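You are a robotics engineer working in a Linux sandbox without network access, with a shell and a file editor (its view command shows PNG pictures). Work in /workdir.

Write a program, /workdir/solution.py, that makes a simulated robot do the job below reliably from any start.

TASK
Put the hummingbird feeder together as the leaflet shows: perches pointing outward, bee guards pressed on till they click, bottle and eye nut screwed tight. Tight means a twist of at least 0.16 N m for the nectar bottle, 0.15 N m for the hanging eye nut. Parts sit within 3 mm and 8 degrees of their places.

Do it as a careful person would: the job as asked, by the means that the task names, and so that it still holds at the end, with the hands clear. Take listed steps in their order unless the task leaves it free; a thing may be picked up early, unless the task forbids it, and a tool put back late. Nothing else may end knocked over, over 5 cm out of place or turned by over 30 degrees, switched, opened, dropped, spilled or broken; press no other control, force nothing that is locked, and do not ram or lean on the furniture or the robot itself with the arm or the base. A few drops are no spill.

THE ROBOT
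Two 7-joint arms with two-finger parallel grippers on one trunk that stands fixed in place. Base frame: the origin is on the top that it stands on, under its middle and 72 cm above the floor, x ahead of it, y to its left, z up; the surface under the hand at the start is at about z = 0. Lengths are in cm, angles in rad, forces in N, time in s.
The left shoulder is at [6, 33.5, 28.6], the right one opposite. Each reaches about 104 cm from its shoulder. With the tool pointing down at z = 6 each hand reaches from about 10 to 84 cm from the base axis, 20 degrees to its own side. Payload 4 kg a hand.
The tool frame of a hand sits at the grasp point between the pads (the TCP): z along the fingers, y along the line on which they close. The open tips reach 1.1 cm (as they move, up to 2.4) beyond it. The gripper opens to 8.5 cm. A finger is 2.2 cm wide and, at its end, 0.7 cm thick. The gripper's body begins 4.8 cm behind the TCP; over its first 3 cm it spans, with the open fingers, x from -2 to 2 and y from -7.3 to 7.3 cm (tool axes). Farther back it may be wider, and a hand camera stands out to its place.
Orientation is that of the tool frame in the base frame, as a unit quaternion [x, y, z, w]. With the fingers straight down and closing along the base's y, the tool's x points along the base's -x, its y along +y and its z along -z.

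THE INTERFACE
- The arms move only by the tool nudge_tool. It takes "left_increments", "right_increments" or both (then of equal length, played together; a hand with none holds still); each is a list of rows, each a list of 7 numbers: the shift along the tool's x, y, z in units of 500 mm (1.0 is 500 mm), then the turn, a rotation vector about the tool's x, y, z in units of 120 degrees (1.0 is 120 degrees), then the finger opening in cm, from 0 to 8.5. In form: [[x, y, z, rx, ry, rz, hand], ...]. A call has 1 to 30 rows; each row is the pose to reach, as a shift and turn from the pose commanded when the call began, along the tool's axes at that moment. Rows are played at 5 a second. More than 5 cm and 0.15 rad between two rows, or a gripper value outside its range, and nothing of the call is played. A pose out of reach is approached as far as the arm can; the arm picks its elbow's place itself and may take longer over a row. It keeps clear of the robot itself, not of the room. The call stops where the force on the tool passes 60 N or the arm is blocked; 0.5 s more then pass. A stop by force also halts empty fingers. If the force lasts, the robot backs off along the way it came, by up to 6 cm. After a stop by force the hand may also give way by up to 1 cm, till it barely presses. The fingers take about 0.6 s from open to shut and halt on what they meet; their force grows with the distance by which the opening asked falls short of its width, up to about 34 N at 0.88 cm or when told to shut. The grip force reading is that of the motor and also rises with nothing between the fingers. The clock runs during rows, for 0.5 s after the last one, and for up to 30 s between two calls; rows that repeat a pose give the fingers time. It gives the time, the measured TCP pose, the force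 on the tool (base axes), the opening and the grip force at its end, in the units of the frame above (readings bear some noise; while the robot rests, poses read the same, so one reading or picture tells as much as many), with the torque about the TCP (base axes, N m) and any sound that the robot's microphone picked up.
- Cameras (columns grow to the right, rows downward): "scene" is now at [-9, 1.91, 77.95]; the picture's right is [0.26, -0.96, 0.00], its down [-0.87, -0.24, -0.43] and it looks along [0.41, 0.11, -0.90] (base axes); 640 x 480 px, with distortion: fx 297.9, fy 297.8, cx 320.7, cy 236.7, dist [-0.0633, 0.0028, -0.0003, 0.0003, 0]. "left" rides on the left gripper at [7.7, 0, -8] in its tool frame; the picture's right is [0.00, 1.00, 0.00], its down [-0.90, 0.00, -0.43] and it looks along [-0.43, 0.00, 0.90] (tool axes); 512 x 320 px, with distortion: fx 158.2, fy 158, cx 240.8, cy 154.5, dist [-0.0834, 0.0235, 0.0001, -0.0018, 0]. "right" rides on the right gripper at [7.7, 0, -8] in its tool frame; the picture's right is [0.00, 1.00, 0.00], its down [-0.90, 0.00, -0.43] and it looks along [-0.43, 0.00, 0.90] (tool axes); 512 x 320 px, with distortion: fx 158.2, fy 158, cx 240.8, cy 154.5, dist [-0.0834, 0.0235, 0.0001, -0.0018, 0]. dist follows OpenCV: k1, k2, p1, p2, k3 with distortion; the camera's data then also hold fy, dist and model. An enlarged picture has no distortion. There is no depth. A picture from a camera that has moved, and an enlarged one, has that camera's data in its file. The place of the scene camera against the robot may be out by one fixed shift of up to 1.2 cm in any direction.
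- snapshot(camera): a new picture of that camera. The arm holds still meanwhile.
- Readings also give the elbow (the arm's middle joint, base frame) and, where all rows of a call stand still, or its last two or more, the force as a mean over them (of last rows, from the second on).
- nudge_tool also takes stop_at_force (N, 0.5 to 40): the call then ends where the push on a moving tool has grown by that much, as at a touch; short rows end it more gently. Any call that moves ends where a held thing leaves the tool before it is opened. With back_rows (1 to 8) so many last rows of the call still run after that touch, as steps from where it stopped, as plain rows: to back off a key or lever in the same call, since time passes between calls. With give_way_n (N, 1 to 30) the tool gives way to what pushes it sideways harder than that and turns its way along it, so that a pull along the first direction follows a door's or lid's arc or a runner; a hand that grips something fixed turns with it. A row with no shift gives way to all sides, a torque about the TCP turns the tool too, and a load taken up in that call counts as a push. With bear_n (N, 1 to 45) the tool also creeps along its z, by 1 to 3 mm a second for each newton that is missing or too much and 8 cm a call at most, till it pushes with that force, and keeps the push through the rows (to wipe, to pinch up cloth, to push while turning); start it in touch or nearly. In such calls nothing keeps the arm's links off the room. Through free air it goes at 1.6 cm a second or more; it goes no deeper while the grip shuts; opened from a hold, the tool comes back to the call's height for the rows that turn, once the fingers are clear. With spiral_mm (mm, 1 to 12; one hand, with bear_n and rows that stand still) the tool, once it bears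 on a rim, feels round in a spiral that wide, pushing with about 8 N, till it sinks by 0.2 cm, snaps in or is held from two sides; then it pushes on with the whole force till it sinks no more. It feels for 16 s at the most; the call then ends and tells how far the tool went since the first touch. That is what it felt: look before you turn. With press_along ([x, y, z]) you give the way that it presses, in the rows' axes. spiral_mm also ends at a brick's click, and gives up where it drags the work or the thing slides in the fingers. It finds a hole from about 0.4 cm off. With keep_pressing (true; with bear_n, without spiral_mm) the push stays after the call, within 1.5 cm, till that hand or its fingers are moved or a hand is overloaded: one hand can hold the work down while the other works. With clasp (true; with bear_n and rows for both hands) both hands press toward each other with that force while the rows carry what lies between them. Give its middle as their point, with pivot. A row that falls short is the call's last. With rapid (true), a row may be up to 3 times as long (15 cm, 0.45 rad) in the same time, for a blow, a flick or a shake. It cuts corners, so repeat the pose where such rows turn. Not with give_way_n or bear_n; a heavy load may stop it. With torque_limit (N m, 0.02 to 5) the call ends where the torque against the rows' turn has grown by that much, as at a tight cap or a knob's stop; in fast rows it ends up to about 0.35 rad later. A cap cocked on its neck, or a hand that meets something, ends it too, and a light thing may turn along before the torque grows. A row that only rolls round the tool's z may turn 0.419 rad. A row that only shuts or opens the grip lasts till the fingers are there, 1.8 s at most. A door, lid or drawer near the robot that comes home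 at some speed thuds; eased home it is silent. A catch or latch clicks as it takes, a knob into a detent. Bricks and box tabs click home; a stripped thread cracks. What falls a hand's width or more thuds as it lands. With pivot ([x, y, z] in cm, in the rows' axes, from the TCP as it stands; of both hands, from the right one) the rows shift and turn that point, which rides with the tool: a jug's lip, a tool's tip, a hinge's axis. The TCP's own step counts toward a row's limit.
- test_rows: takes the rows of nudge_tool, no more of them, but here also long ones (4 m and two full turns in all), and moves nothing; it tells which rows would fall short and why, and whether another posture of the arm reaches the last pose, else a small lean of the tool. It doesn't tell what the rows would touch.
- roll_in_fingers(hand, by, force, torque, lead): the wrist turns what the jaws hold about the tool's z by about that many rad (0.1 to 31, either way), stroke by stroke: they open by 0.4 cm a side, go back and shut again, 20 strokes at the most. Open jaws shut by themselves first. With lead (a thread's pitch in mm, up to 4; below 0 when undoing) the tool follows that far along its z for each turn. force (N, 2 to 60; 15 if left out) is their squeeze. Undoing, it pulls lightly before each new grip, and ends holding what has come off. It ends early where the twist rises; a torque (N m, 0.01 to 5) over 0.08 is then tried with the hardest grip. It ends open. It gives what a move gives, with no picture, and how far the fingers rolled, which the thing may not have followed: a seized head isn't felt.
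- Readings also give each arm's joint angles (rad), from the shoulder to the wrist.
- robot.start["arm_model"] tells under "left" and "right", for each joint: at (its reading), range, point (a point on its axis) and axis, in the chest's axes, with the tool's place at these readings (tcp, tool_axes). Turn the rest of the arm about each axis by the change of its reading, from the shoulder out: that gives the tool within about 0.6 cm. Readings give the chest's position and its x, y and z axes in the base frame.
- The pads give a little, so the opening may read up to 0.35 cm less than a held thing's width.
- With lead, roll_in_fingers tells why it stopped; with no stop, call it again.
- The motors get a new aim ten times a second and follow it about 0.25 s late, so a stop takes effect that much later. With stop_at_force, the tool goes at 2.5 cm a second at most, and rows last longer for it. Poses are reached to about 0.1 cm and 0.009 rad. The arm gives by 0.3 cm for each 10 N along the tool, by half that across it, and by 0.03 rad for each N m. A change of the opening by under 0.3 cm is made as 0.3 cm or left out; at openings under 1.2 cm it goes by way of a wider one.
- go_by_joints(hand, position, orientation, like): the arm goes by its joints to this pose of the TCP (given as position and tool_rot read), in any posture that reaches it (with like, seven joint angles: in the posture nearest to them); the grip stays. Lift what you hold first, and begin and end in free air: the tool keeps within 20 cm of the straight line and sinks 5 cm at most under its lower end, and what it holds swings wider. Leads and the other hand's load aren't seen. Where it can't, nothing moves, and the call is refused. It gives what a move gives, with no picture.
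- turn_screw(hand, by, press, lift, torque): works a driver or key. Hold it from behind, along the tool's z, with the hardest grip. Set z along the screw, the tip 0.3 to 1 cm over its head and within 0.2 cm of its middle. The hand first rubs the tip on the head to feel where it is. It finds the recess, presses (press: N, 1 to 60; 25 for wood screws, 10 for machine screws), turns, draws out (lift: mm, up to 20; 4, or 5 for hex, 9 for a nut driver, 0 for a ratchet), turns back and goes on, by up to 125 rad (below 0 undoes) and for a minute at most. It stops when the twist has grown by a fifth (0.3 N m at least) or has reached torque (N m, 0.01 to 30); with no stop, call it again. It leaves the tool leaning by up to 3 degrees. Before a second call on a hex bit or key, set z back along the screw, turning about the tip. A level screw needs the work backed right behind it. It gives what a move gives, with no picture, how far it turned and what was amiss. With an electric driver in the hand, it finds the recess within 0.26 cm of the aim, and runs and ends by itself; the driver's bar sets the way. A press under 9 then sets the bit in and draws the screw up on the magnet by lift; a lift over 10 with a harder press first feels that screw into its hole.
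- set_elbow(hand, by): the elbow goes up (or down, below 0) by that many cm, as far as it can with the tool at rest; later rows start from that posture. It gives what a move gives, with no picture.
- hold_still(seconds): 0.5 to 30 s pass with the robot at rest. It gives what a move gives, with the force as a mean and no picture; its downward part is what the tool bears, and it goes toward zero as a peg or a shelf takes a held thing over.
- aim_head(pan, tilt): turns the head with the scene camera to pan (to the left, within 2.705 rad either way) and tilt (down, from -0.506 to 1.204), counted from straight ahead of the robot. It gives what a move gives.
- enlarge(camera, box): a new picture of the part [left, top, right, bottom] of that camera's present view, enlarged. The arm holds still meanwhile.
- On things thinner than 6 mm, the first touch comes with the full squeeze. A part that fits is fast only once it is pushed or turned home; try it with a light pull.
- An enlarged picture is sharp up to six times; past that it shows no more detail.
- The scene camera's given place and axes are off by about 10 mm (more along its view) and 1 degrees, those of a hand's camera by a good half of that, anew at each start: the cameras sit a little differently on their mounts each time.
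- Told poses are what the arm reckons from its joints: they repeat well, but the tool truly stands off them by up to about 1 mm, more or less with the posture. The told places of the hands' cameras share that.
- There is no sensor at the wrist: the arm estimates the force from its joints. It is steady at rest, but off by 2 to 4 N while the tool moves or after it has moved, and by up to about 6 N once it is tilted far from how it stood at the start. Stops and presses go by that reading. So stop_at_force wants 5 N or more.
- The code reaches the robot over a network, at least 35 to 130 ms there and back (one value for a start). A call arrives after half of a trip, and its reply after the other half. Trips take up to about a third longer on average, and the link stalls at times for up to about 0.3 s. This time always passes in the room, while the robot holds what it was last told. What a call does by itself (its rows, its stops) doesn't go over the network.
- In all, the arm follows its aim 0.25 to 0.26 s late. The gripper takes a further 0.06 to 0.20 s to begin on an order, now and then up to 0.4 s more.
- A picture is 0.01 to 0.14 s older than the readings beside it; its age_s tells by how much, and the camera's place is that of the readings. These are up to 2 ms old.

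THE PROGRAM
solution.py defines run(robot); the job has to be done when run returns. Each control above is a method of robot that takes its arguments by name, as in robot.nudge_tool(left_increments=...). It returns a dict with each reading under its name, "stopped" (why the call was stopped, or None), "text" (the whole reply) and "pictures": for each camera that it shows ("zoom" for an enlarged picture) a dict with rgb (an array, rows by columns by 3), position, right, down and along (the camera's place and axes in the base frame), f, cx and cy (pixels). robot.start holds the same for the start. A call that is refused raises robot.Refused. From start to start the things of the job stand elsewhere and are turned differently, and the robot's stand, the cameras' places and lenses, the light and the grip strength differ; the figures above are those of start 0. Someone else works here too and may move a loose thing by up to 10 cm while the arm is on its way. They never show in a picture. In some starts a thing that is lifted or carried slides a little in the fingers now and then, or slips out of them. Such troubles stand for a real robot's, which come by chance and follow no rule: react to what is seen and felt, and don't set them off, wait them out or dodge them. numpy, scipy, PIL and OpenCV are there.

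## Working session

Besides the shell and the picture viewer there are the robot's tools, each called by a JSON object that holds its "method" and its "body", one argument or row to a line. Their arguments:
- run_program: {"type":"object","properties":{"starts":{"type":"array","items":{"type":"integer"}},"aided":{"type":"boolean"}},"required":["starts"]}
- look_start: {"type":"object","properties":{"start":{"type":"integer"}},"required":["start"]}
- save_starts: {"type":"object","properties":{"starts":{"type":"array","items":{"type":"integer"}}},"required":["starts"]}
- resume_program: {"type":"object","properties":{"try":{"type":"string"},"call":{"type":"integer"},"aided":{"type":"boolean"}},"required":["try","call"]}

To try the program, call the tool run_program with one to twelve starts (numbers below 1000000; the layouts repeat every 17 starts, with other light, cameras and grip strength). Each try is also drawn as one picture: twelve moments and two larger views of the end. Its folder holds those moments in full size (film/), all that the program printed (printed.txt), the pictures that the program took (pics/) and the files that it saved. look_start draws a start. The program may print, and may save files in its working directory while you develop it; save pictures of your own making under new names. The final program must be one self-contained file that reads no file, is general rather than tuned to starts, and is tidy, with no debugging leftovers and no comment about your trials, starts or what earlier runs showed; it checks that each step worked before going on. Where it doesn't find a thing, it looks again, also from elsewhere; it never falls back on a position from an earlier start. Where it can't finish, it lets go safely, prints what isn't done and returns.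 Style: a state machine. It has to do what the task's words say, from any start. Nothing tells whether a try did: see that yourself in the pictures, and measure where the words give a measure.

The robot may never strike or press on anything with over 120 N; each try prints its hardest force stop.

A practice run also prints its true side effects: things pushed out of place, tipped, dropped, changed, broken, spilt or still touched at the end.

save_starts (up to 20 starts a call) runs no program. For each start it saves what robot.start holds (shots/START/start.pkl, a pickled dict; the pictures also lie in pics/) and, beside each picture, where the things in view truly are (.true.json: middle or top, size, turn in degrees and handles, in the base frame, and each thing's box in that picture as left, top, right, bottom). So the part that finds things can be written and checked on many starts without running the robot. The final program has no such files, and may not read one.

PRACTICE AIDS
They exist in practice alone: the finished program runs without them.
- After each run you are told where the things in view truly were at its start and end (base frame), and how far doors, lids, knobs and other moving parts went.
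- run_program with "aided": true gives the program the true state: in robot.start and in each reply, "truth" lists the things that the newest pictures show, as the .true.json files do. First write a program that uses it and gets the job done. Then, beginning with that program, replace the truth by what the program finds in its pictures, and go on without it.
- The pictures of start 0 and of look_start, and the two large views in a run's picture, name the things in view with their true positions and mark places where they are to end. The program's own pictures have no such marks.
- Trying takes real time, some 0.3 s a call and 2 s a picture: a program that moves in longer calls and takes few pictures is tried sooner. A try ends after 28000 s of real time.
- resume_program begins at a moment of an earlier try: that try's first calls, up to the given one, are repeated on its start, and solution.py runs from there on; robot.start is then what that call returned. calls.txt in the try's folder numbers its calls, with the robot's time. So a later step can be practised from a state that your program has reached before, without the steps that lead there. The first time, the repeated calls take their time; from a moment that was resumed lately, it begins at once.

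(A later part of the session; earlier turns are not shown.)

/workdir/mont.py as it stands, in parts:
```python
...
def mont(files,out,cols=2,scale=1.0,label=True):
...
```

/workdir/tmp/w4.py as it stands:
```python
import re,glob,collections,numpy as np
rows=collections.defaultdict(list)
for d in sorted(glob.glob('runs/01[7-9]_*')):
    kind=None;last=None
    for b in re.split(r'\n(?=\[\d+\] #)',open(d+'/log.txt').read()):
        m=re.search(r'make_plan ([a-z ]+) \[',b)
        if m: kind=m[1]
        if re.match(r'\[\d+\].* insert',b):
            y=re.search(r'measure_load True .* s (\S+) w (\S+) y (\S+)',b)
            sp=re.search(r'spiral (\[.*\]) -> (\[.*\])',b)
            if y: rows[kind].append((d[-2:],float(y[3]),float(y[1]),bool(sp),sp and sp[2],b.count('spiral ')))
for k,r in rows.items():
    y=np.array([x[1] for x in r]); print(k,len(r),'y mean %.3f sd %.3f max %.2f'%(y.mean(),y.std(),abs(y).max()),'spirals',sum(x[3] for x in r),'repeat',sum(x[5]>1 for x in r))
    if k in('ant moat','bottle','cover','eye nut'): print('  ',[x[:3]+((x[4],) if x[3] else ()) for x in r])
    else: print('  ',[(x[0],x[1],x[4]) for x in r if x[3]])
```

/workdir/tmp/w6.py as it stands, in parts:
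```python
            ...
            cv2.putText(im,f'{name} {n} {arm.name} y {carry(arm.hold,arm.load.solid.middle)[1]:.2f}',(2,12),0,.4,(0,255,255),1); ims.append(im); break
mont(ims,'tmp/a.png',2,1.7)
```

{"method": "run_program", "body": {
  "starts": [85,87,89,90,91,92,93,94,95,98,99,100]
}}

```text
start 85: the program ran to its end; ended at 1667 s after 900 calls; force stops 0; side effects: none; picture: runs/018_start85/film.png
truly, at the start (base frame, cm): feeder basin middle [28.5, 16.4, 2.0], turned -90.0 degrees; basin cover middle [40.5, 36.0, 0.7], turned 55.0 degrees; feeder flower middle [22.9, -20.4, 0.5], turned 104.0 degrees; feeder perch middle [27.3, 65.2, 0.7], turned -171.0 degrees; feeder flower middle [28.4, -3.7, 0.5], turned 117.0 degrees; feeder perch middle [25.6, 31.6, 1.2], turned 154.0 degrees; feeder flower middle [27.9, 2.9, 0.5], turned -122.0 degrees; feeder perch middle [40.7, 50.5, 0.7], turned -23.0 degrees; feeder flower middle [18.6, -12.7, 0.5], turned -122.0 degrees; feeder perch middle [31.9, 40.6, 0.7], turned -117.0 degrees; feeder flower middle [48.1, -24.6, 0.5], turned 75.0 degrees; feeder perch middle [14.0, 32.9, 0.7], turned 151.0 degrees; ant moat middle [43.2, 9.5, 1.1], turned 62.0 degrees; bee guard middle [13.0, 20.1, 0.8], turned -147.0 degrees; bee guard middle [7.2, -12.5, 0.8], turned 1.0 degrees; bee guard middle [15.5, 12.9, 0.8], turned 177.0 degrees
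truly, at the end (base frame, cm): feeder basin middle [28.1, 15.4, 2.0], turned -100.0 degrees; basin cover middle [28.1, 16.1, 2.7], turned 44.0 degrees; feeder flower middle [27.2, 11.6, 2.9], turned 132.0 degrees; feeder perch middle [26.5, 6.4, 1.8], turned -100.0 degrees; feeder flower middle [26.0, 20.4, 2.9], turned 134.0 degrees; feeder perch middle [23.9, 24.7, 1.8], turned 116.0 degrees; feeder flower middle [31.4, 19.3, 2.9], turned -155.0 degrees; feeder perch middle [36.8, 11.5, 1.8], turned -28.0 degrees; feeder flower middle [32.2, 13.8, 2.9], turned -155.0 degrees; feeder perch middle [18.5, 14.7, 1.8], turned -172.0 degrees; feeder flower middle [23.4, 15.5, 2.9], turned 136.0 degrees; feeder perch middle [35.1, 22.8, 1.8], turned 44.0 degrees; ant moat middle [28.1, 16.1, 16.3], turned 63.0 degrees; bee guard middle [26.1, 20.2, 4.2], turned -154.0 degrees; bee guard middle [27.4, 11.4, 4.2], turned 170.0 degrees; bee guard middle [23.5, 15.4, 4.2], turned -37.0 degrees
The bottle is tight: it holds 0.39 N m.
The eye nut is tight: it holds 0.43 N m.

start 87: the program ran to its end; ended at 1837 s after 979 calls; force stops 0; side effects: none; picture: runs/018_start87/film.png
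truly, at the start (base frame, cm): feeder basin middle [36.6, 19.7, 2.0], turned -82.0 degrees; basin cover middle [36.2, 49.1, 0.7], turned 73.0 degrees; feeder flower middle [16.6, 25.8, 0.5], turned -23.0 degrees; feeder perch middle [39.9, 54.1, 0.8], turned -142.0 degrees; feeder flower middle [42.7, -10.3, 0.5], turned 84.0 degrees; feeder perch middle [13.1, 17.6, 0.7], turned -169.0 degrees; feeder flower middle [18.1, 0.4, 0.5], turned 148.0 degrees; feeder perch middle [32.1, 44.0, 1.1], turned -46.0 degrees; feeder flower middle [48.4, -16.8, 0.5], turned 31.0 degrees; feeder perch middle [30.5, 37.2, 0.7], turned 79.0 degrees; feeder flower middle [24.2, -22.9, 0.5], turned 149.0 degrees; feeder perch middle [19.7, 67.5, 0.7], turned 8.0 degrees; ant moat middle [16.2, -20.1, 1.1], turned 7.0 degrees; bee guard middle [12.9, 4.8, 0.8], turned 82.0 degrees; bee guard middle [24.2, 0.4, 0.8], turned 9.0 degrees; bee guard middle [38.8, 7.7, 0.8], turned 37.0 degrees
truly, at the end (base frame, cm): feeder basin middle [36.2, 20.5, 2.0], turned -86.0 degrees; basin cover middle [36.1, 21.0, 2.7], turned 58.0 degrees; feeder flower middle [36.6, 16.4, 2.9], turned 5.0 degrees; feeder perch middle [36.8, 11.4, 1.8], turned -86.0 degrees; feeder flower middle [38.6, 25.2, 2.9], turned 75.0 degrees; feeder perch middle [27.1, 17.4, 1.8], turned -158.0 degrees; feeder flower middle [32.9, 24.7, 2.9], turned 148.0 degrees; feeder perch middle [45.6, 18.8, 1.8], turned -14.0 degrees; feeder flower middle [31.9, 19.4, 2.9], turned 5.0 degrees; feeder perch middle [41.2, 29.4, 1.8], turned 58.0 degrees; feeder flower middle [40.5, 20.0, 2.9], turned 149.0 degrees; feeder perch middle [29.8, 28.5, 1.8], turned 130.0 degrees; ant moat middle [36.2, 21.1, 16.3], turned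 -31.0 degrees; bee guard middle [33.1, 24.7, 4.2], turned 84.0 degrees; bee guard middle [36.5, 16.4, 4.2], turned 5.0 degrees; bee guard middle [40.7, 20.0, 4.2], turned 32.0 degrees
Trouble: the grip on the flower is not as planned
The bottle is tight: it holds 0.32 N m.
Trouble: the left arm was stopped on its way: stopped (left hand): the held thing left the tool; th
Trouble: the fingers did not get to the eye nut
The eye nut is tight: it holds 0.30 N m.

start 89: the program ran to its end; ended at 2152 s after 1118 calls; force stops 0; side effects: none; picture: runs/018_start89/film.png
truly, at the start (base frame, cm): feeder basin middle [53.3, -5.6, 2.0], turned 11.0 degrees; basin cover middle [85.9, -6.9, 0.7], turned 85.0 degrees; feeder flower middle [40.8, 17.4, 0.5], turned 4.0 degrees; feeder perch middle [80.9, 16.8, 1.1], turned 15.0 degrees; feeder flower middle [46.8, 10.5, 0.5], turned -44.0 degrees; feeder perch middle [83.7, -1.0, 0.8], turned -112.0 degrees; feeder flower middle [24.7, 29.6, 0.5], turned 171.0 degrees; feeder perch middle [48.9, 21.0, 0.7], turned 66.0 degrees; feeder flower middle [33.9, 6.7, 0.5], turned 3.0 degrees; feeder perch middle [83.3, 20.9, 0.7], turned -19.0 degrees; feeder flower middle [17.0, 22.5, 0.5], turned -117.0 degrees; feeder perch middle [99.2, 7.5, 0.7], turned 12.0 degrees; ant moat middle [26.0, 19.5, 1.1], turned 17.0 degrees; bee guard middle [16.5, -9.0, 0.8], turned -145.0 degrees; bee guard middle [3.7, 13.6, 0.8], turned -48.0 degrees; bee guard middle [54.1, 11.8, 0.8], turned 98.0 degrees
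truly, at the end (base frame, cm): feeder basin middle [55.6, -5.7, 2.0], turned -6.0 degrees; basin cover middle [54.9, -5.6, 2.7], turned 66.0 degrees; feeder flower middle [57.0, -1.3, 2.9], turned 12.0 degrees; feeder perch middle [47.7, 0.9, 1.8], turned 138.0 degrees; feeder flower middle [50.9, -8.1, 2.9], turned -62.0 degrees; feeder perch middle [46.5, -10.5, 1.8], turned -150.0 degrees; feeder flower middle [55.8, -10.1, 2.9], turned 156.0 degrees; feeder perch middle [58.9, 3.2, 1.8], turned 66.0 degrees; feeder flower middle [51.6, -2.4, 2.9], turned 11.0 degrees; feeder perch middle [64.6, -6.7, 1.8], turned -6.0 degrees; feeder flower middle [59.5, -6.2, 2.9], turned -133.0 degrees; feeder perch middle [57.0, -15.1, 1.8], turned -78.0 degrees; ant moat middle [54.9, -5.7, 16.3], turned 12.0 degrees; bee guard middle [56.9, -1.3, 4.2], turned -159.0 degrees; bee guard middle [50.9, -8.0, 4.2], turned -60.0 degrees; bee guard middle [59.6, -6.1, 4.2], turned 84.0 degrees
Trouble: the bee guard has moved in the fingers
Trouble: the left arm was stopped on its way: stopped (left hand): the held thing left the tool; th
The bottle is tight: it holds 0.49 N m.
Trouble: the left arm was stopped on its way: stopped (left hand): the held thing left the tool; th
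Trouble: the eye nut slipped out of the fingers
The eye nut is tight: it holds 0.46 N m.

start 90: the program ran to its end; ended at 2286 s after 1149 calls; force stops 0; side effects: none; picture: runs/018_start90/film.png
truly, at the start (base frame, cm): feeder basin middle [29.8, -26.9, 2.0], turned -100.0 degrees; basin cover middle [41.6, 5.3, 0.7], turned -96.0 degrees; feeder perch middle [10.3, -7.4, 0.7], turned 178.0 degrees; feeder flower middle [44.3, -19.1, 0.5], turned -35.0 degrees; feeder perch middle [32.9, -7.5, 0.7], turned 159.0 degrees; feeder flower middle [16.0, -20.7, 0.5], turned 6.0 degrees; feeder perch middle [29.8, -1.4, 0.7], turned -53.0 degrees; feeder flower middle [20.3, -66.3, 0.5], turned 39.0 degrees; feeder perch middle [12.0, -12.1, 0.7], turned 117.0 degrees; feeder flower middle [22.2, -54.0, 0.5], turned -44.0 degrees; feeder perch middle [11.5, 12.9, 0.7], turned -143.0 degrees; ant moat middle [37.4, -69.3, 1.1], turned -91.0 degrees; bee guard middle [27.7, -42.2, 0.8], turned -112.0 degrees; bee guard middle [36.5, -40.1, 0.8], turned -114.0 degrees; bee guard middle [22.3, -44.0, 0.8], turned -144.0 degrees; bee guard middle [24.1, -48.1, 0.8], turned -111.0 degrees
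truly, at the end (base frame, cm): feeder basin middle [30.2, -27.1, 2.0], turned -116.0 degrees; basin cover middle [30.5, -26.5, 2.7], turned -116.0 degrees; feeder flower middle [25.8, -26.0, 2.9], turned -98.0 degrees; feeder perch middle [26.2, -35.2, 1.8], turned -116.0 degrees; feeder flower middle [28.6, -30.7, 2.9], turned -26.0 degrees; feeder perch middle [20.8, -25.2, 1.8], turned 172.0 degrees; feeder flower middle [29.8, -22.0, 2.9], turned -24.0 degrees; feeder perch middle [37.5, -33.2, 1.8], turned -44.0 degrees; feeder perch middle [28.7, -16.9, 1.8], turned 100.0 degrees; feeder flower middle [34.8, -24.3, 2.9], turned -26.0 degrees; feeder perch middle [39.0, -21.9, 1.8], turned 28.0 degrees; ant moat middle [30.5, -26.5, 16.3], turned -107.0 degrees; bee guard middle [29.6, -21.9, 4.2], turned -125.0 degrees; bee guard middle [33.9, -29.7, 4.2], turned -134.0 degrees; bee guard middle [25.8, -25.9, 4.2], turned -144.0 degrees; bee guard middle [28.4, -30.7, 4.2], turned -116.0 degrees
Trouble: the grip on the flower is not as planned
Trouble: the flower slipped out of the fingers
Trouble: the fingers did not get to the bee guard
Trouble: the perch slipped out of the fingers
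Trouble: the right arm was stopped on its way: stopped (right hand): the held thing left the tool; 
The bottle is tight: it holds 0.59 N m.
Trouble: the right arm was stopped on its way: stopped (right hand): the held thing left the tool; 
The eye nut is tight: it holds 0.40 N m.

start 91: the program ran to its end; ended at 1983 s after 1005 calls; force stops 0; side effects: none; picture: runs/018_start91/film.png
truly, at the start (base frame, cm): feeder basin middle [28.4, 18.5, 2.0], turned -91.0 degrees; basin cover middle [37.7, 55.6, 0.7], turned 90.0 degrees; feeder flower middle [23.2, -24.0, 0.5], turned -67.0 degrees; feeder perch middle [29.3, 37.4, 1.1], turned 71.0 degrees; feeder flower middle [14.5, 26.5, 0.5], turned -160.0 degrees; feeder perch middle [17.3, 14.9, 0.7], turned -23.0 degrees; feeder flower middle [36.3, 1.7, 0.5], turned -164.0 degrees; feeder perch middle [13.4, 62.7, 0.7], turned 129.0 degrees; feeder flower middle [28.4, -34.0, 0.5], turned 162.0 degrees; feeder perch middle [36.9, 40.0, 0.7], turned 123.0 degrees; feeder flower middle [48.8, -14.2, 0.5], turned -73.0 degrees; feeder perch middle [21.2, 51.0, 1.6], turned -40.0 degrees; ant moat middle [42.4, 18.4, 1.1], turned -145.0 degrees; bee guard middle [30.9, 29.5, 0.8], turned 167.0 degrees; bee guard middle [31.8, 6.7, 0.8], turned 170.0 degrees; bee guard middle [16.6, -19.7, 0.8], turned -48.0 degrees
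truly, at the end (base frame, cm): feeder basin middle [29.4, 17.3, 2.0], turned -111.0 degrees; basin cover middle [29.7, 17.9, 2.7], turned 105.0 degrees; feeder flower middle [27.9, 13.3, 2.9], turned -93.0 degrees; feeder perch middle [37.8, 23.1, 1.8], turned 33.0 degrees; feeder flower middle [24.8, 18.1, 2.9], turned -165.0 degrees; feeder perch middle [37.1, 11.7, 1.8], turned -39.0 degrees; feeder flower middle [33.1, 14.9, 2.9], turned -165.0 degrees; feeder perch middle [27.2, 27.3, 1.8], turned 104.0 degrees; feeder flower middle [33.4, 20.4, 2.9], turned -165.0 degrees; feeder perch middle [26.1, 8.8, 1.8], turned -111.0 degrees; feeder flower middle [28.3, 22.4, 2.9], turned -165.0 degrees; feeder perch middle [19.9, 18.5, 1.8], turned 177.0 degrees; ant moat middle [29.7, 17.8, 16.3], turned -157.0 degrees; bee guard middle [33.3, 14.9, 4.2], turned 141.0 degrees; bee guard middle [28.4, 22.4, 4.2], turned 149.0 degrees; bee guard middle [33.6, 20.4, 4.2], turned -57.0 degrees
The bottle is tight: it holds 0.49 N m.
The eye nut is tight: it holds 0.26 N m.

start 92: the program ran to its end; ended at 1928 s after 948 calls; force stops 0; side effects: none; picture: runs/018_start92/film.png
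truly, at the start (base frame, cm): feeder basin middle [34.9, 21.5, 2.0], turned 143.0 degrees; basin cover middle [59.1, 30.3, 0.7], turned 78.0 degrees; feeder flower middle [28.6, 37.4, 0.5], turned -81.0 degrees; feeder perch middle [52.8, 60.0, 0.7], turned -157.0 degrees; feeder flower middle [14.1, 7.1, 0.5], turned -19.0 degrees; feeder perch middle [35.2, 48.2, 0.7], turned 125.0 degrees; feeder flower middle [34.3, -3.1, 0.5], turned -173.0 degrees; feeder perch middle [59.7, 45.8, 0.7], turned -93.0 degrees; feeder flower middle [24.5, 29.6, 0.5], turned -54.0 degrees; feeder perch middle [66.7, 30.0, 0.9], turned -36.0 degrees; feeder flower middle [-15.2, 2.0, 0.5], turned -111.0 degrees; feeder perch middle [57.3, 30.9, 1.5], turned 47.0 degrees; ant moat middle [0.0, 22.2, 1.1], turned 179.0 degrees; bee guard middle [10.5, 22.0, 0.8], turned -137.0 degrees; bee guard middle [46.4, 15.3, 0.8], turned 166.0 degrees; bee guard middle [2.8, 10.8, 0.8], turned 28.0 degrees
truly, at the end (base frame, cm): feeder basin middle [34.9, 22.8, 2.0], turned 132.0 degrees; basin cover middle [35.3, 22.3, 2.7], turned 60.0 degrees; feeder flower middle [37.8, 26.2, 2.9], turned -66.0 degrees; feeder perch middle [28.9, 29.6, 1.8], turned 129.0 degrees; feeder flower middle [40.0, 21.2, 2.9], turned -65.0 degrees; feeder perch middle [26.4, 18.4, 1.8], turned -157.0 degrees; feeder flower middle [35.6, 17.8, 2.9], turned 150.0 degrees; feeder perch middle [44.8, 20.3, 1.8], turned -15.0 degrees; feeder flower middle [32.3, 25.7, 2.9], turned -65.0 degrees; feeder perch middle [36.3, 12.7, 1.8], turned -87.0 degrees; feeder flower middle [31.1, 20.3, 2.9], turned -66.0 degrees; feeder perch middle [40.2, 30.8, 1.8], turned 57.0 degrees; ant moat middle [35.3, 22.4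, 16.3], turned 165.0 degrees; bee guard middle [39.9, 21.4, 4.2], turned -146.0 degrees; bee guard middle [31.0, 20.5, 4.2], turned 159.0 degrees; bee guard middle [35.8, 17.7, 4.2], turned 6.0 degrees
Trouble: the grip on the flower is not as planned
Trouble: the fingers did not get to the bee guard
The bottle is tight: it holds 0.43 N m.
The eye nut is tight: it holds 0.32 N m.

start 93: the program ran to its end; ended at 1942 s after 1009 calls; force stops 0; side effects: none; picture: runs/018_start93/film.png
truly, at the start (base frame, cm): feeder basin middle [51.4, 6.5, 2.0], turned 180.0 degrees; basin cover middle [92.9, -1.4, 0.7], turned 5.0 degrees; feeder flower middle [37.1, 7.4, 0.5], turned 39.0 degrees; feeder perch middle [66.3, 4.9, 0.7], turned 150.0 degrees; feeder flower middle [51.6, 24.0, 0.5], turned 61.0 degrees; feeder perch middle [66.1, 25.4, 0.7], turned -51.0 degrees; feeder flower middle [45.5, 28.2, 0.5], turned -93.0 degrees; feeder perch middle [61.3, -7.0, 0.7], turned 59.0 degrees; feeder flower middle [32.0, -16.6, 0.5], turned -118.0 degrees; feeder perch middle [77.3, -1.2, 0.7], turned -122.0 degrees; feeder flower middle [13.1, 12.5, 0.5], turned 156.0 degrees; feeder perch middle [102.2, 14.3, 0.7], turned 76.0 degrees; ant moat middle [28.3, 1.2, 1.1], turned -45.0 degrees; bee guard middle [64.9, 15.6, 0.8], turned 104.0 degrees; bee guard middle [30.5, -6.1, 0.8], turned 23.0 degrees; bee guard middle [34.7, -3.0, 0.8], turned -55.0 degrees
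truly, at the end (base frame, cm): feeder basin middle [51.2, 7.9, 2.0], turned 127.0 degrees; basin cover middle [51.6, 7.3, 2.7], turned -17.0 degrees; feeder flower middle [56.2, 6.0, 2.9], turned -1.0 degrees; feeder perch middle [45.8, 15.1, 1.8], turned 127.0 degrees; feeder flower middle [54.4, 11.2, 2.9], turned -1.0 degrees; feeder perch middle [51.8, -2.4, 1.8], turned -89.0 degrees; feeder flower middle [47.0, 5.9, 2.9], turned 145.0 degrees; feeder perch middle [60.9, 4.5, 1.8], turned -17.0 degrees; feeder flower middle [48.6, 11.0, 2.9], turned -143.0 degrees; feeder perch middle [42.4, 4.2, 1.8], turned -161.0 degrees; feeder flower middle [51.7, 2.8, 2.9], turned 72.0 degrees; feeder perch middle [57.2, 15.4, 1.8], turned 55.0 degrees; ant moat middle [51.6, 7.4, 16.3], turned -45.0 degrees; bee guard middle [51.7, 2.7, 4.2], turned 46.0 degrees; bee guard middle [54.3, 11.2, 4.2], turned -34.0 degrees; bee guard middle [47.2, 5.8, 4.2], turned -116.0 degrees
Trouble: the flower does not go onto its seat
The bottle is tight: it holds 0.46 N m.
Trouble: the eye nut slipped out of the fingers
The eye nut is tight: it holds 0.28 N m.

start 94: the program ran to its end; ended at 1828 s after 942 calls; force stops 0; side effects: none; picture: runs/018_start94/film.png
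truly, at the start (base frame, cm): feeder basin middle [51.6, 4.7, 2.0], turned -10.0 degrees; basin cover middle [71.6, -3.1, 0.7], turned 101.0 degrees; feeder flower middle [15.5, 11.9, 0.5], turned -56.0 degrees; feeder perch middle [77.0, 16.4, 0.7], turned -153.0 degrees; feeder flower middle [5.6, 18.1, 0.5], turned 106.0 degrees; feeder perch middle [44.7, 23.9, 0.7], turned 149.0 degrees; feeder flower middle [20.7, -18.6, 0.5], turned -47.0 degrees; feeder perch middle [86.9, 1.4, 0.7], turned 126.0 degrees; feeder flower middle [32.7, 4.0, 0.5], turned -83.0 degrees; feeder perch middle [87.9, 23.5, 1.9], turned -168.0 degrees; feeder flower middle [37.3, 12.2, 0.5], turned 73.0 degrees; feeder perch middle [103.8, 14.8, 0.7], turned 50.0 degrees; ant moat middle [38.4, 23.8, 1.1], turned -109.0 degrees; bee guard middle [28.1, -1.9, 0.8], turned -95.0 degrees; bee guard middle [49.1, -11.4, 0.8], turned -99.0 degrees; bee guard middle [28.0, 12.3, 0.8], turned 74.0 degrees
truly, at the end (base frame, cm): feeder basin middle [53.6, 4.9, 2.0], turned -32.0 degrees; basin cover middle [53.1, 5.3, 2.7], turned 112.0 degrees; feeder flower middle [57.0, 2.6, 2.9], turned -87.0 degrees; feeder perch middle [50.6, -4.1, 1.8], turned -104.0 degrees; feeder flower middle [51.4, 9.8, 2.9], turned 59.0 degrees; feeder perch middle [43.4, 4.7, 1.8], turned -176.0 degrees; feeder flower middle [51.9, 0.6, 2.9], turned -87.0 degrees; feeder perch middle [49.5, 14.3, 1.8], turned 112.0 degrees; feeder flower middle [48.3, 4.8, 2.9], turned -88.0 degrees; feeder perch middle [61.3, 0.1, 1.8], turned -32.0 degrees; feeder flower middle [56.7, 8.4, 2.9], turned 58.0 degrees; feeder perch middle [60.6, 11.5, 1.8], turned 40.0 degrees; ant moat middle [53.0, 5.3, 16.3], turned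 -111.0 degrees; bee guard middle [51.4, 9.6, 4.2], turned -113.0 degrees; bee guard middle [57.1, 2.7, 4.2], turned -123.0 degrees; bee guard middle [48.4, 5.0, 4.2], turned 48.0 degrees
Trouble: the fingers did not get to the perch
The bottle is tight: it holds 0.41 N m.
The eye nut is tight: it holds 0.46 N m.

start 95: the program ran to its end; ended at 1937 s after 969 calls; force stops 0; side effects: none; picture: runs/018_start95/film.png
truly, at the start (base frame, cm): feeder basin middle [29.4, -24.9, 2.0], turned 2.0 degrees; basin cover middle [39.7, 10.2, 0.7], turned 126.0 degrees; feeder flower middle [11.9, -15.7, 0.5], turned 163.0 degrees; feeder perch middle [31.3, -10.8, 0.7], turned 172.0 degrees; feeder flower middle [44.4, -36.5, 0.5], turned 3.0 degrees; feeder perch middle [22.9, 29.8, 0.7], turned 48.0 degrees; feeder flower middle [11.7, -42.1, 0.5], turned 91.0 degrees; feeder perch middle [27.6, 23.0, 0.7], turned -143.0 degrees; feeder flower middle [51.4, -37.5, 0.5], turned 37.0 degrees; feeder perch middle [14.3, -8.8, 0.7], turned -59.0 degrees; feeder flower middle [46.2, -56.8, 0.5], turned 93.0 degrees; feeder perch middle [41.3, -5.8, 0.7], turned -132.0 degrees; ant moat middle [9.3, -54.3, 1.1], turned -119.0 degrees; bee guard middle [36.8, -67.7, 0.8], turned 59.0 degrees; bee guard middle [13.1, -66.7, 0.8], turned 46.0 degrees; bee guard middle [30.1, -64.5, 0.8], turned -113.0 degrees
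truly, at the end (base frame, cm): feeder basin middle [30.2, -27.8, 2.0], turned -8.0 degrees; basin cover middle [29.6, -27.8, 2.7], turned 136.0 degrees; feeder flower middle [26.1, -24.4, 2.9], turned 155.0 degrees; feeder perch middle [22.6, -21.0, 1.8], turned 136.0 degrees; feeder flower middle [34.4, -28.4, 2.9], turned 10.0 degrees; feeder perch middle [33.8, -19.0, 1.8], turned 64.0 degrees; feeder flower middle [25.5, -30.1, 2.9], turned -62.0 degrees; feeder perch middle [31.2, -37.3, 1.8], turned -80.0 degrees; feeder flower middle [31.8, -23.5, 2.9], turned 11.0 degrees; feeder perch middle [39.2, -29.1, 1.8], turned -8.0 degrees; feeder flower middle [30.5, -32.6, 2.9], turned -62.0 degrees; feeder perch middle [21.0, -32.3, 1.8], turned -152.0 degrees; ant moat middle [29.6, -27.7, 16.3], turned -128.0 degrees; bee guard middle [31.6, -23.5, 4.2], turned 64.0 degrees; bee guard middle [26.2, -24.5, 4.2], turned 47.0 degrees; bee guard middle [25.4, -30.0, 4.2], turned -62.0 degrees
Trouble: the right arm was stopped on its way: stopped (right hand): the held thing left the tool; 
The bottle is tight: it holds 0.27 N m.
The eye nut is tight: it holds 0.41 N m.

start 98: the program ran to its end; ended at 2060 s after 1049 calls; force stops 0; side effects: none; picture: runs/018_start98/film.png
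truly, at the start (base frame, cm): feeder basin middle [49.3, -6.4, 2.0], turned -1.0 degrees; basin cover middle [28.8, 3.9, 0.7], turned 28.0 degrees; feeder flower middle [75.7, -29.2, 0.5], turned -23.0 degrees; feeder perch middle [40.3, -22.9, 0.7], turned -130.0 degrees; feeder flower middle [62.2, -30.8, 0.5], turned 3.0 degrees; feeder perch middle [5.5, -20.6, 0.7], turned -9.0 degrees; feeder flower middle [77.2, -14.9, 0.5], turned 89.0 degrees; feeder perch middle [30.5, -4.5, 0.8], turned 178.0 degrees; feeder flower middle [91.2, -23.7, 0.5], turned -153.0 degrees; feeder perch middle [28.6, -19.0, 0.7], turned 146.0 degrees; feeder flower middle [61.2, -21.3, 0.5], turned -176.0 degrees; feeder perch middle [21.3, 9.6, 0.7], turned 166.0 degrees; ant moat middle [67.8, 1.0, 1.1], turned 61.0 degrees; bee guard middle [42.0, 14.9, 0.8], turned 170.0 degrees; bee guard middle [38.2, -12.1, 0.8], turned -159.0 degrees; bee guard middle [48.2, 6.9, 0.8], turned 147.0 degrees
truly, at the end (base frame, cm): feeder basin middle [50.8, -6.0, 2.0], turned -22.0 degrees; basin cover middle [50.2, -5.7, 2.7], turned -21.0 degrees; feeder flower middle [54.6, -7.3, 2.9], turned 68.0 degrees; feeder perch middle [40.8, -8.1, 1.8], turned -166.0 degrees; feeder flower middle [50.1, -10.4, 2.9], turned -6.0 degrees; feeder perch middle [59.2, -9.3, 1.8], turned -22.0 degrees; feeder flower middle [53.2, -1.9, 2.9], turned 70.0 degrees; feeder perch middle [44.9, 2.5, 1.8], turned 122.0 degrees; feeder flower middle [45.7, -6.7, 2.9], turned 69.0 degrees; feeder perch middle [56.4, 1.8, 1.8], turned 50.0 degrees; feeder flower middle [47.6, -1.6, 2.9], turned 140.0 degrees; feeder perch middle [49.6, -15.4, 1.8], turned -94.0 degrees; ant moat middle [50.1, -5.7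, 16.3], turned 69.0 degrees; bee guard middle [49.9, -10.4, 4.2], turned 130.0 degrees; bee guard middle [53.2, -2.1, 4.2], turned -176.0 degrees; bee guard middle [54.6, -7.4, 4.2], turned 113.0 degrees
Trouble: the grip on the bee guard is not as planned
Trouble: the bee guard slipped out of the fingers
The bottle is tight: it holds 0.36 N m.
Trouble: the right arm was stopped on its way: stopped (right hand): the held thing left the tool; 
The eye nut is tight: it holds 0.48 N m.

start 99: the program ran to its end; ended at 1971 s after 1018 calls; force stops 0; side effects: none; picture: runs/018_start99/film.png
truly, at the start (base frame, cm): feeder basin middle [29.5, -12.8, 2.0], turned -91.0 degrees; basin cover middle [38.0, 12.6, 0.7], turned -95.0 degrees; feeder flower middle [30.9, -25.4, 0.5], turned -4.0 degrees; feeder perch middle [46.3, 4.6, 1.3], turned 31.0 degrees; feeder flower middle [12.9, -8.0, 0.5], turned 7.0 degrees; feeder perch middle [41.5, 15.7, 1.1], turned -11.0 degrees; feeder flower middle [10.7, -60.2, 0.5], turned -138.0 degrees; feeder perch middle [18.9, 36.3, 0.7], turned -164.0 degrees; feeder flower middle [27.0, -54.1, 0.5], turned -116.0 degrees; feeder perch middle [35.1, 32.6, 0.7], turned 0.0 degrees; feeder flower middle [22.3, -44.3, 0.5], turned 128.0 degrees; feeder perch middle [16.6, 7.9, 0.7], turned -8.0 degrees; ant moat middle [36.5, -33.2, 1.1], turned -36.0 degrees; bee guard middle [31.9, 0.2, 0.8], turned -72.0 degrees; bee guard middle [49.9, -32.1, 0.8], turned -22.0 degrees; bee guard middle [47.4, -49.3, 0.8], turned -149.0 degrees
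truly, at the end (base frame, cm): feeder basin middle [30.0, -13.5, 2.0], turned -108.0 degrees; basin cover middle [30.2, -12.9, 2.7], turned -108.0 degrees; feeder flower middle [34.1, -10.1, 2.9], turned -17.0 degrees; feeder perch middle [38.0, -7.1, 1.8], turned 36.0 degrees; feeder flower middle [28.9, -17.4, 2.9], turned -15.0 degrees; feeder perch middle [27.2, -22.2, 1.8], turned -108.0 degrees; feeder flower middle [33.8, -15.5, 2.9], turned 125.0 degrees; feeder perch middle [20.4, -12.9, 1.8], turned -180.0 degrees; feeder flower middle [28.6, -8.6, 2.9], turned -92.0 degrees; feeder perch middle [38.1, -18.5, 1.8], turned -36.0 degrees; feeder flower middle [25.4, -12.8, 2.9], turned 126.0 degrees; feeder perch middle [27.1, -3.7, 1.8], turned 108.0 degrees; ant moat middle [30.2, -12.9, 16.3], turned -45.0 degrees; bee guard middle [34.0, -15.6, 4.2], turned -81.0 degrees; bee guard middle [28.7, -8.4, 4.2], turned -27.0 degrees; bee guard middle [33.9, -10.1, 4.2], turned -143.0 degrees
Trouble: the left arm was stopped on its way: stopped in row 17 (left hand): the held thing left th
Trouble: the bottle slipped out of the fingers
The bottle is tight: it holds 0.48 N m.
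The eye nut is tight: it holds 0.28 N m.

start 100: the program ran to its end; ended at 1777 s after 916 calls; force stops 0; side effects: none; picture: runs/018_start100/film.png
truly, at the start (base frame, cm): feeder basin middle [20.2, 8.1, 2.0], turned 92.0 degrees; basin cover middle [42.0, 40.2, 0.7], turned -83.0 degrees; feeder flower middle [35.6, -11.9, 0.5], turned 164.0 degrees; feeder perch middle [44.7, 18.7, 0.7], turned -116.0 degrees; feeder flower middle [49.2, -28.9, 0.5], turned -146.0 degrees; feeder perch middle [37.2, 44.4, 0.7], turned 157.0 degrees; feeder flower middle [6.5, -24.9, 0.5], turned -28.0 degrees; feeder perch middle [28.9, 32.5, 0.7], turned -172.0 degrees; feeder flower middle [41.4, -31.4, 0.5], turned 48.0 degrees; feeder perch middle [17.5, 46.5, 1.1], turned 55.0 degrees; feeder flower middle [39.7, -38.9, 0.5], turned -174.0 degrees; ant moat middle [38.3, 24.5, 1.1], turned -85.0 degrees; bee guard middle [44.4, 12.8, 0.8], turned -2.0 degrees; bee guard middle [42.2, 3.6, 0.8], turned -176.0 degrees; bee guard middle [32.0, -2.2, 0.8], turned -18.0 degrees; bee guard middle [13.9, -8.2, 0.8], turned -163.0 degrees
truly, at the end (base frame, cm): feeder basin middle [20.9, 8.0, 2.0], turned 72.0 degrees; basin cover middle [20.7, 7.4, 2.7], turned -71.0 degrees; feeder flower middle [22.0, 3.0, 2.9], turned 161.0 degrees; feeder perch middle [12.8, 1.7, 1.8], turned -144.0 degrees; feeder flower middle [22.0, 11.9, 2.9], turned 162.0 degrees; feeder perch middle [30.4, 7.4, 1.8], turned 0.0 degrees; feeder flower middle [16.8, 10.0, 2.9], turned -123.0 degrees; feeder perch middle [12.8, 13.1, 1.8], turned 144.0 degrees; feeder flower middle [25.5, 7.5, 2.9], turned 20.0 degrees; feeder perch middle [23.7, -1.8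, 1.8], turned -72.0 degrees; feeder flower middle [16.7, 4.7, 2.9], turned 163.0 degrees; feeder perch middle [23.7, 16.7, 1.8], turned 72.0 degrees; ant moat middle [20.7, 7.4, 16.3], turned -87.0 degrees; bee guard middle [22.2, 2.9, 4.2], turned -26.0 degrees; bee guard middle [22.1, 11.9, 4.2], turned 161.0 degrees; bee guard middle [16.9, 10.1, 4.2], turned -36.0 degrees
The bottle is tight: it holds 0.50 N m.
The eye nut is tight: it holds 0.25 N m.
```

```bash
cd /workdir && export OMP_NUM_THREADS=1; for d in runs/018_*; do echo $d clicks $(grep -c "heard.*\(snap\|click\)" $d/log.txt) other-sounds $(grep "heard" $d/log.txt | grep -v "snap\|click" | sed 's/.*heard//' | sort | uniq -c | tr '\n' ' ' | cut -c1-150) search $(grep -c "^\[.* search" $d/log.txt) spiral $(grep -c "  spiral " $d/log.txt) $(tail -1 $d/log.txt | cut -c1-80); done; sed -i "s/01\[7-9\]_/01[8-9]_/" tmp/w4.py; python tmp/w4.py | cut -c1-700
```

```text
runs/018_start100 clicks 5 other-sounds search 4 spiral 2 [200] #916 t=1777 cpu=308 w=4227 end
runs/018_start85 clicks 5 other-sounds search 4 spiral 0 [200] #900 t=1668 cpu=327 w=4091 end
runs/018_start87 clicks 5 other-sounds search 4 spiral 1 [222] #979 t=1837 cpu=352 w=4396 end
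runs/018_start89 clicks 5 other-sounds 1 ': 'thud', 'stopped (left hand)': 'the held thing left the tool; the commanded pose is now the measured one'} search 1 spiral 0 [258] #1117 t=2152 cpu=392 w=5149 end
runs/018_start90 clicks 5 other-sounds 1 ': 'thud', 'stopped (right hand)': 'the held thing left the tool; the commanded pose is now the measured one'} search 8 spiral 0 [264] #1147 t=2286 cpu=400 w=5340 end
runs/018_start91 clicks 5 other-sounds search 12 spiral 1 [234] #1005 t=1983 cpu=367 w=4519 end
runs/018_start92 clicks 5 other-sounds search 5 spiral 0 [214] #945 t=1928 cpu=347 w=4424 end
runs/018_start93 clicks 5 other-sounds search 4 spiral 3 [229] #1009 t=1942 cpu=367 w=4889 end
runs/018_start94 clicks 5 other-sounds search 1 spiral 1 [203] #941 t=1828 cpu=332 w=4390 end
runs/018_start95 clicks 5 other-sounds 1 ': 'thud', 'stopped (right hand)': 'the held thing left the tool; the commanded pose is now the measured one'} search 8 spiral 0 [214] #968 t=1937 cpu=333 w=4674 end
runs/018_start98 clicks 5 other-sounds 1 ': 'thud', 'stopped (right hand)': 'the held thing left the tool; the commanded pose is now the measured one'} 1 ': 'thud'} search 4 spiral 2 [245] #1049 t=2060 cpu=381 w=5132 end
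runs/018_start99 clicks 5 other-sounds 1 ': 'thud'} search 7 spiral 2 [228] #1015 t=1971 cpu=351 w=4709 end
cover 12 y mean -0.007 sd 0.032 max 0.07 spirals 0 repeat 0
   [('00', -0.02, 0.8), ('85', -0.02, 0.77), ('87', 0.03, 0.81), ('89', 0.03, 0.84), ('90', -0.02, 0.81), ('91', 0.04, 0.83), ('92', -0.01, 0.78), ('93', 0.03, 0.79), ('94', -0.04, 0.8), ('95', -0.02, 0.75), ('98', -0.01, 0.75), ('99', -0.07, 0.77)]
flower 61 y mean -0.010 sd 0.067 max 0.22 spirals 5 repeat 1
   [('93', 0.22, '[-0.04  0.36  0.44]'), ('94', -0.02, '[ 0.2  -0.22 -0.12]'), ('98', 0.05, '[-0.05 -0.09 -0.19]'), ('98', -0.08, '[ 0.37  0.1  -0.23]'), ('99', -0.03, '[-0.39 -0.01 -0.13]')]
bee guard 61 y mean 0.003 sd 0.040 max 0.21 spirals 2 repeat 0
   [('00', -0.01, '[ 0.1  -0.35  0.2 ]'), ('00', 0.0, '[-0.18  0.26  0.23]')]
perch 60 y mean 0.001 sd 0.031 max 0.07 spirals 0 repeat 0
   []
bottle 12 y mean -0.002 sd 0.032 max 0.06 spirals 0 repeat 0
   [('00', -0.04, 0.57), ('85', -0.04, 0.75), ('87', 0.03, 0.8), ('89', 0.06, 0.76), ('90', 0.03, 0.55), ('91', 0.03, 0.74), ('92', -0.02, 0.68), ('93', 0.01, 0.61), ('94', -0.03, 0.64), ('95', 0.0, 0.56), ('98', -0.02, 0.7), ('99', -0.03, 0.77)]
ant moat 12 y mean 0.002 sd 0.053 max 0.11 spirals 3 repeat 0
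   [('00', -0.01, 0.93), ('85', -0.09, 0.9), ('87', 0.03, 0.89, '[ 0.09 -0.11  0.13]'), ('89', 0.04, 0.87), ('90', -0.0, 0.89), ('91', 0.05, 0.89, '[ 0.06 -0.11  0.08]'), ('92', 0.0, 0.87), ('93', 0.02, 0.87), ('94', -0.04, 0.92), ('95', 0.11, 0.89), ('98', -0.01, 0.8), ('99', -0.08, 0.88, '[ 0.13 -0.04  0.07]')]
eye nut 12 y mean 0.003 sd 0.042 max 0.08 spirals 0 repeat 0
   [('00', 0.01, 0.88), ('85', -0.03, 0.9), ('87', 0.02, 0.86), ('89', 0.07, 0.89), ('90', -0.01, 0.88), ('91', 0.08, 0.83), ('92', 0.01, 0.82), ('93', -0.07, 0.79), ('94', 0.02, 0.89), ('95', -0.0, 0.85), ('98', -0.0, 0.88), ('99', -0.06, 0.86)]
```

```bash
cd /workdir && ls runs/018_start93/film | head -30; cat mont.py
```

```text
00_0s.png
01_62s.png
02_117s.png
03_193s.png
04_318s.png
05_456s.png
06_708s.png
07_971s.png
08_1265s.png
09_1480s.png
10_1728s.png
11_1942s.png
import sys,cv2,numpy as np
def mont(files,out,cols=2,scale=1.0,label=True):
    ims=[]
    for f in files:
        im=cv2.imread(f) if isinstance(f,str) else f
        if scale!=1: im=cv2.resize(im,None,fx=scale,fy=scale,interpolation=cv2.INTER_AREA if scale<1 else cv2.INTER_CUBIC)
        if label and isinstance(f,str): cv2.putText(im,f.split('/')[-1][:-4],(2,12),0,0.4,(0,255,255),1)
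        ims.append(im)
    h=max(i.shape[0] for i in ims); w=max(i.shape[1] for i in ims)
    rows=(len(ims)+cols-1)//cols
    M=np.zeros((rows*h,cols*w,3),np.uint8)
    for k,i in enumerate(ims): M[k//cols*h:k//cols*h+i.shape[0],k%cols*w:k%cols*w+i.shape[1]]=i
    cv2.imwrite(out,M)
if __name__=='__main__':
    mont(sys.argv[4:],sys.argv[1],int(sys.argv[2]),float(sys.argv[3]))
```

```bash
cd /workdir && python - <<'EOF'
import glob,cv2
from mont import mont
ims=[]
for d in sorted(glob.glob('runs/018_*')):
    f=sorted(glob.glob(d+'/film/*.png'))[-1]; im=cv2.imread(f); print(im.shape,end=' ')
    im=cv2.resize(im,(560,int(560*im.shape[0]/im.shape[1])),interpolation=cv2.INTER_AREA); cv2.putText(im,d[-8:],(2,14),0,.5,(0,255,255),1); ims.append(im)
mont(ims,'tmp/a.png',3)
EOF
```

```text
(400, 640, 3) (400, 640, 3) (400, 640, 3) (400, 640, 3) (400, 640, 3) (400, 640, 3) (400, 640, 3) (400, 640, 3) (400, 640, 3) (400, 640, 3) (400, 640, 3) (400, 640, 3) 
```

View /workdir/runs/018_start93/film.png

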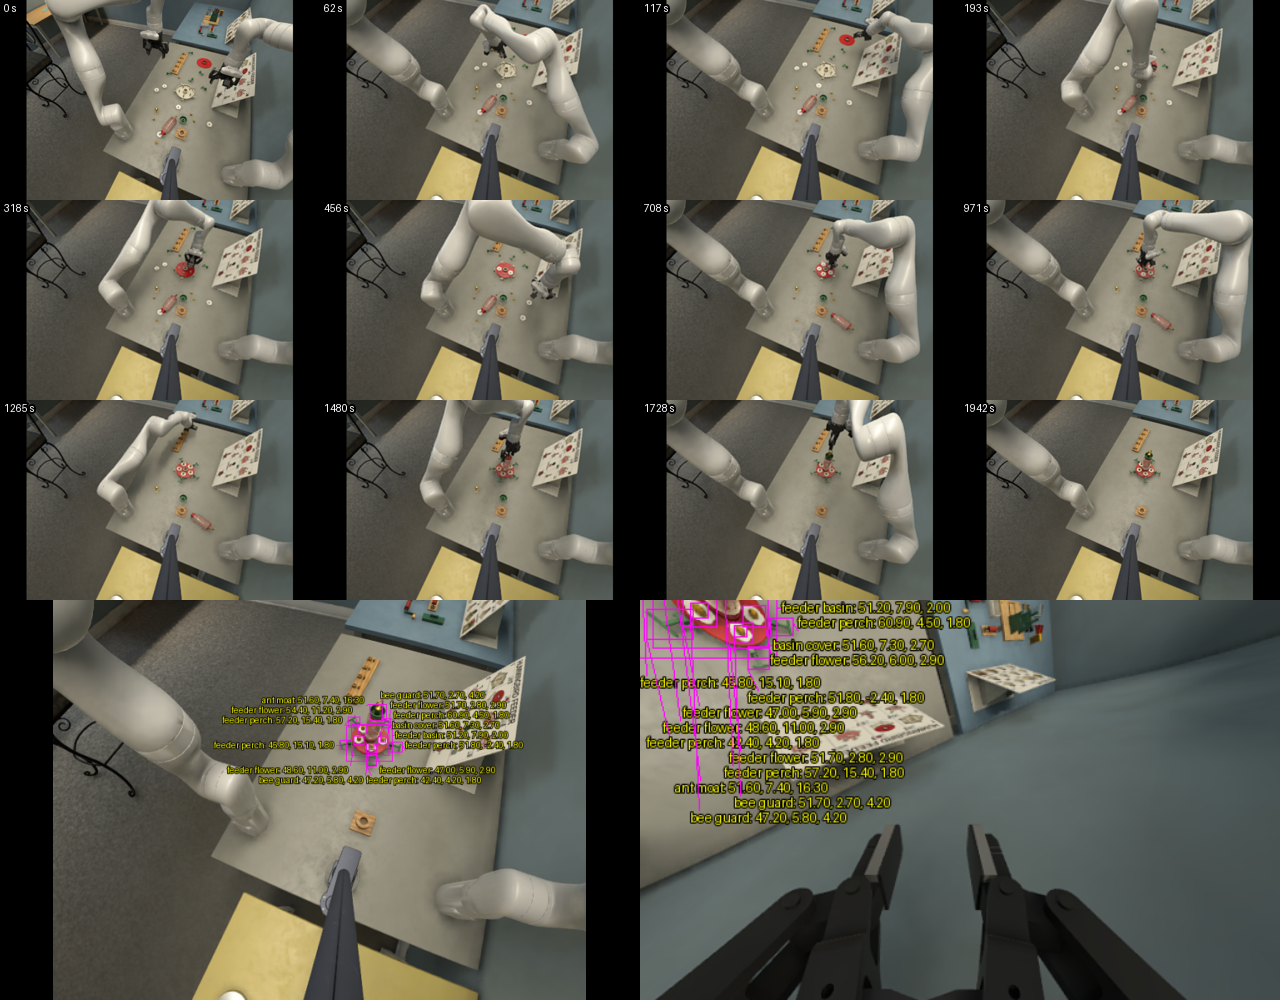

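```bash
cd /workdir && grep -n "track_feeder True\|find_feeder" runs/018_start93/log.txt | awk '{gsub(/[\[\]]/," "); if ($10>2.5||$10<-2.5) print}' | cut -c1-140; grep -n -B32 -A22 "does not go onto" runs/018_start93/log.txt | cut -c1-170
```

```text
478:   831 find_feeder True    0.39  -0.36  -0.03  -0.08   0.12 -47.23 
22-[11] #83 t=204 cpu=59 w=451 choose 
23-[12] #83 t=204 cpu=59 w=451 look flower [37.03  7.25  0.  ] tilt 0 s 0.81
24-[13] #90 t=221 cpu=62 w=474 make_plan flower [36.94  7.29  0.02] tilt 0 s 0.80
25-   transfer left seat 0  3.93 lean 0>0 w 3.6 open 5.4 5.4 to [47.27  6.39  2.39] tilt 0
26-[14] #90 t=221 cpu=66 w=479 pick 
27-   94 track True [ 0.03 -0.02  0.   -0.05 -0.08  0.02] z 0.02 s 0.86
28-[15] #98 t=239 cpu=67 w=497 carry 
29-   102 measure_load True [-0.06  0.09 -0.07 -0.54 -2.13 16.35] s 0.67 w 3.15 y 0.21
30-   103 track_feeder True [-0.16  0.01  0.   -0.01  0.05  0.14] s [0.83 0.6 ]
31-[16] #103 t=244 cpu=68 w=508 replan 
32-[17] #103 t=244 cpu=68 w=508 carry 
33-   107 measure_load True [ 0.11  0.01 -0.18  0.46 -4.88  1.46] s 0.78 w 3.15 y 0.22
34-   108 track_feeder True [ 0.02  0.06  0.    0.02 -0.02 -0.16] s [0.81 0.62]
35-[18] #108 t=265 cpu=70 w=546 insert 
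36-   111 measure_load True [-0.   -0.   -0.    0.   -0.15 -0.3 ] s 0.74 w 3.15 y 0.22
37-    local [0.03 0.02 0.01] 0.87 0.58
38-   113 nudge_tool stopped in row 16 (left hand): the force on the tool changed by as much as was asked; the commanded pose now l 
39-   114 nudge_tool  {'the left tool went since the first touch': [-0.06, 0.38, 0.0]}
40-    spiral [-0.02 -0.    0.45] -> [-0.04  0.36  0.44]
41-   117 track_feeder True [-0.14  0.68 -0.01 -0.04  0.01 -0.92] s [0.7  0.58]
42-   120 measure_load True [-0.01 -0.    0.01  0.26 -0.12  0.23] s 0.74 w 3.15 y 0.22
43-    local [0.02 0.   0.01] 0.87 0.47
44-   122 nudge_tool stopped in row 18 (left hand): the force on the tool changed by as much as was asked; the commanded pose now l 
45-   123 nudge_tool  {'the left tool went since the first touch': [0.11, -0.02, 0.0]}
46-    spiral [ 0.12 -0.04  0.47] -> [ 0.18 -0.03  0.45]
47-   126 track_feeder True [-0.17 -0.02  0.01 -0.06  0.05 -0.37] s [0.73 0.58]
48-   129 measure_load True [ 0.01  0.   -0.01 -0.2   0.1  -0.13] s 0.75 w 3.15 y 0.22
49-    local [0.04 0.04 0.01] 0.91 0.46
50-   131 nudge_tool stopped in row 17 (left hand): the force on the tool changed by as much as was asked; the commanded pose now l 
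51-   132 nudge_tool  {'the left tool went since the first touch': [-0.31, -0.5, -0.01]}
52-    spiral [ 0.06 -0.01  0.44] -> [-0.16 -0.53  0.43]
53-   135 track_feeder True [-0.48 -0.27 -0.01  0.03 -0.03 -1.  ] s [0.7  0.65]
54:TROUBLE the flower does not go onto its seat
55-[19] #135 t=349 cpu=73 w=826 recover 
56-[20] #135 t=349 cpu=73 w=826 replan 
57-[21] #135 t=349 cpu=73 w=828 carry 
58-   139 measure_load True [ 0.03  0.01 -0.03 -0.04  0.4   0.31] s 0.72 w 3.15 y 0.23
59-[22] #139 t=356 cpu=74 w=839 set_down 
60-   141 nudge_tool stopped in row 8 (left hand): the force on the tool changed by as much as was asked; the commanded pose now li 
61-[23] #143 t=364 cpu=74 w=849 choose 
62-[24] #143 t=364 cpu=74 w=849 recheck 
63-   146 track_feeder True [0.06 0.05 0.02 0.04 0.   0.14] s [0.81 0.7 ]
64-   147 seated False [-0.29 -0.04 -0.   -0.02  0.05 33.47] s 0.10 seen 0.90
65-   148 seated False [ -0.17   0.15   0.     0.76  -0.73 -34.32] s 0.16 seen 0.91
66-   149 seated False [-0.28  0.11  0.   -0.32 -0.36 -9.74] s 0.13 seen 0.91
67-   150 seated False [ 0.08  0.23 -0.    0.4   0.42 24.2 ] s 0.18 seen 0.93
68-   151 seated False [  0.3    0.09  -0.     0.21  -0.22 -31.01] s 0.09 seen 0.93
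69-[25] #152 t=368 cpu=79 w=872 choose 
70-[26] #152 t=368 cpu=79 w=872 look flower [67.92  7.05 -0.  ] tilt 0 s 0.72
71-[27] #155 t=377 cpu=82 w=885 choose 
72-[28] #155 t=377 cpu=82 w=886 look flower [51.53 24.18 -0.  ] tilt 0 s 0.81
73-[29] #159 t=386 cpu=83 w=903 make_plan flower [51.44 23.9   0.06] tilt 0 s 0.79
74-   transfer left seat 0  0.56 lean 0>0 w 3.6 open 5.4 5.4 to [49.7  11.49  2.39] tilt 0
75-[30] #159 t=386 cpu=84 w=905 pick 
76-   163 track True [-0.01 -0.01 -0.    0.02 -0.03  0.08] z 0.05 s 0.87
```

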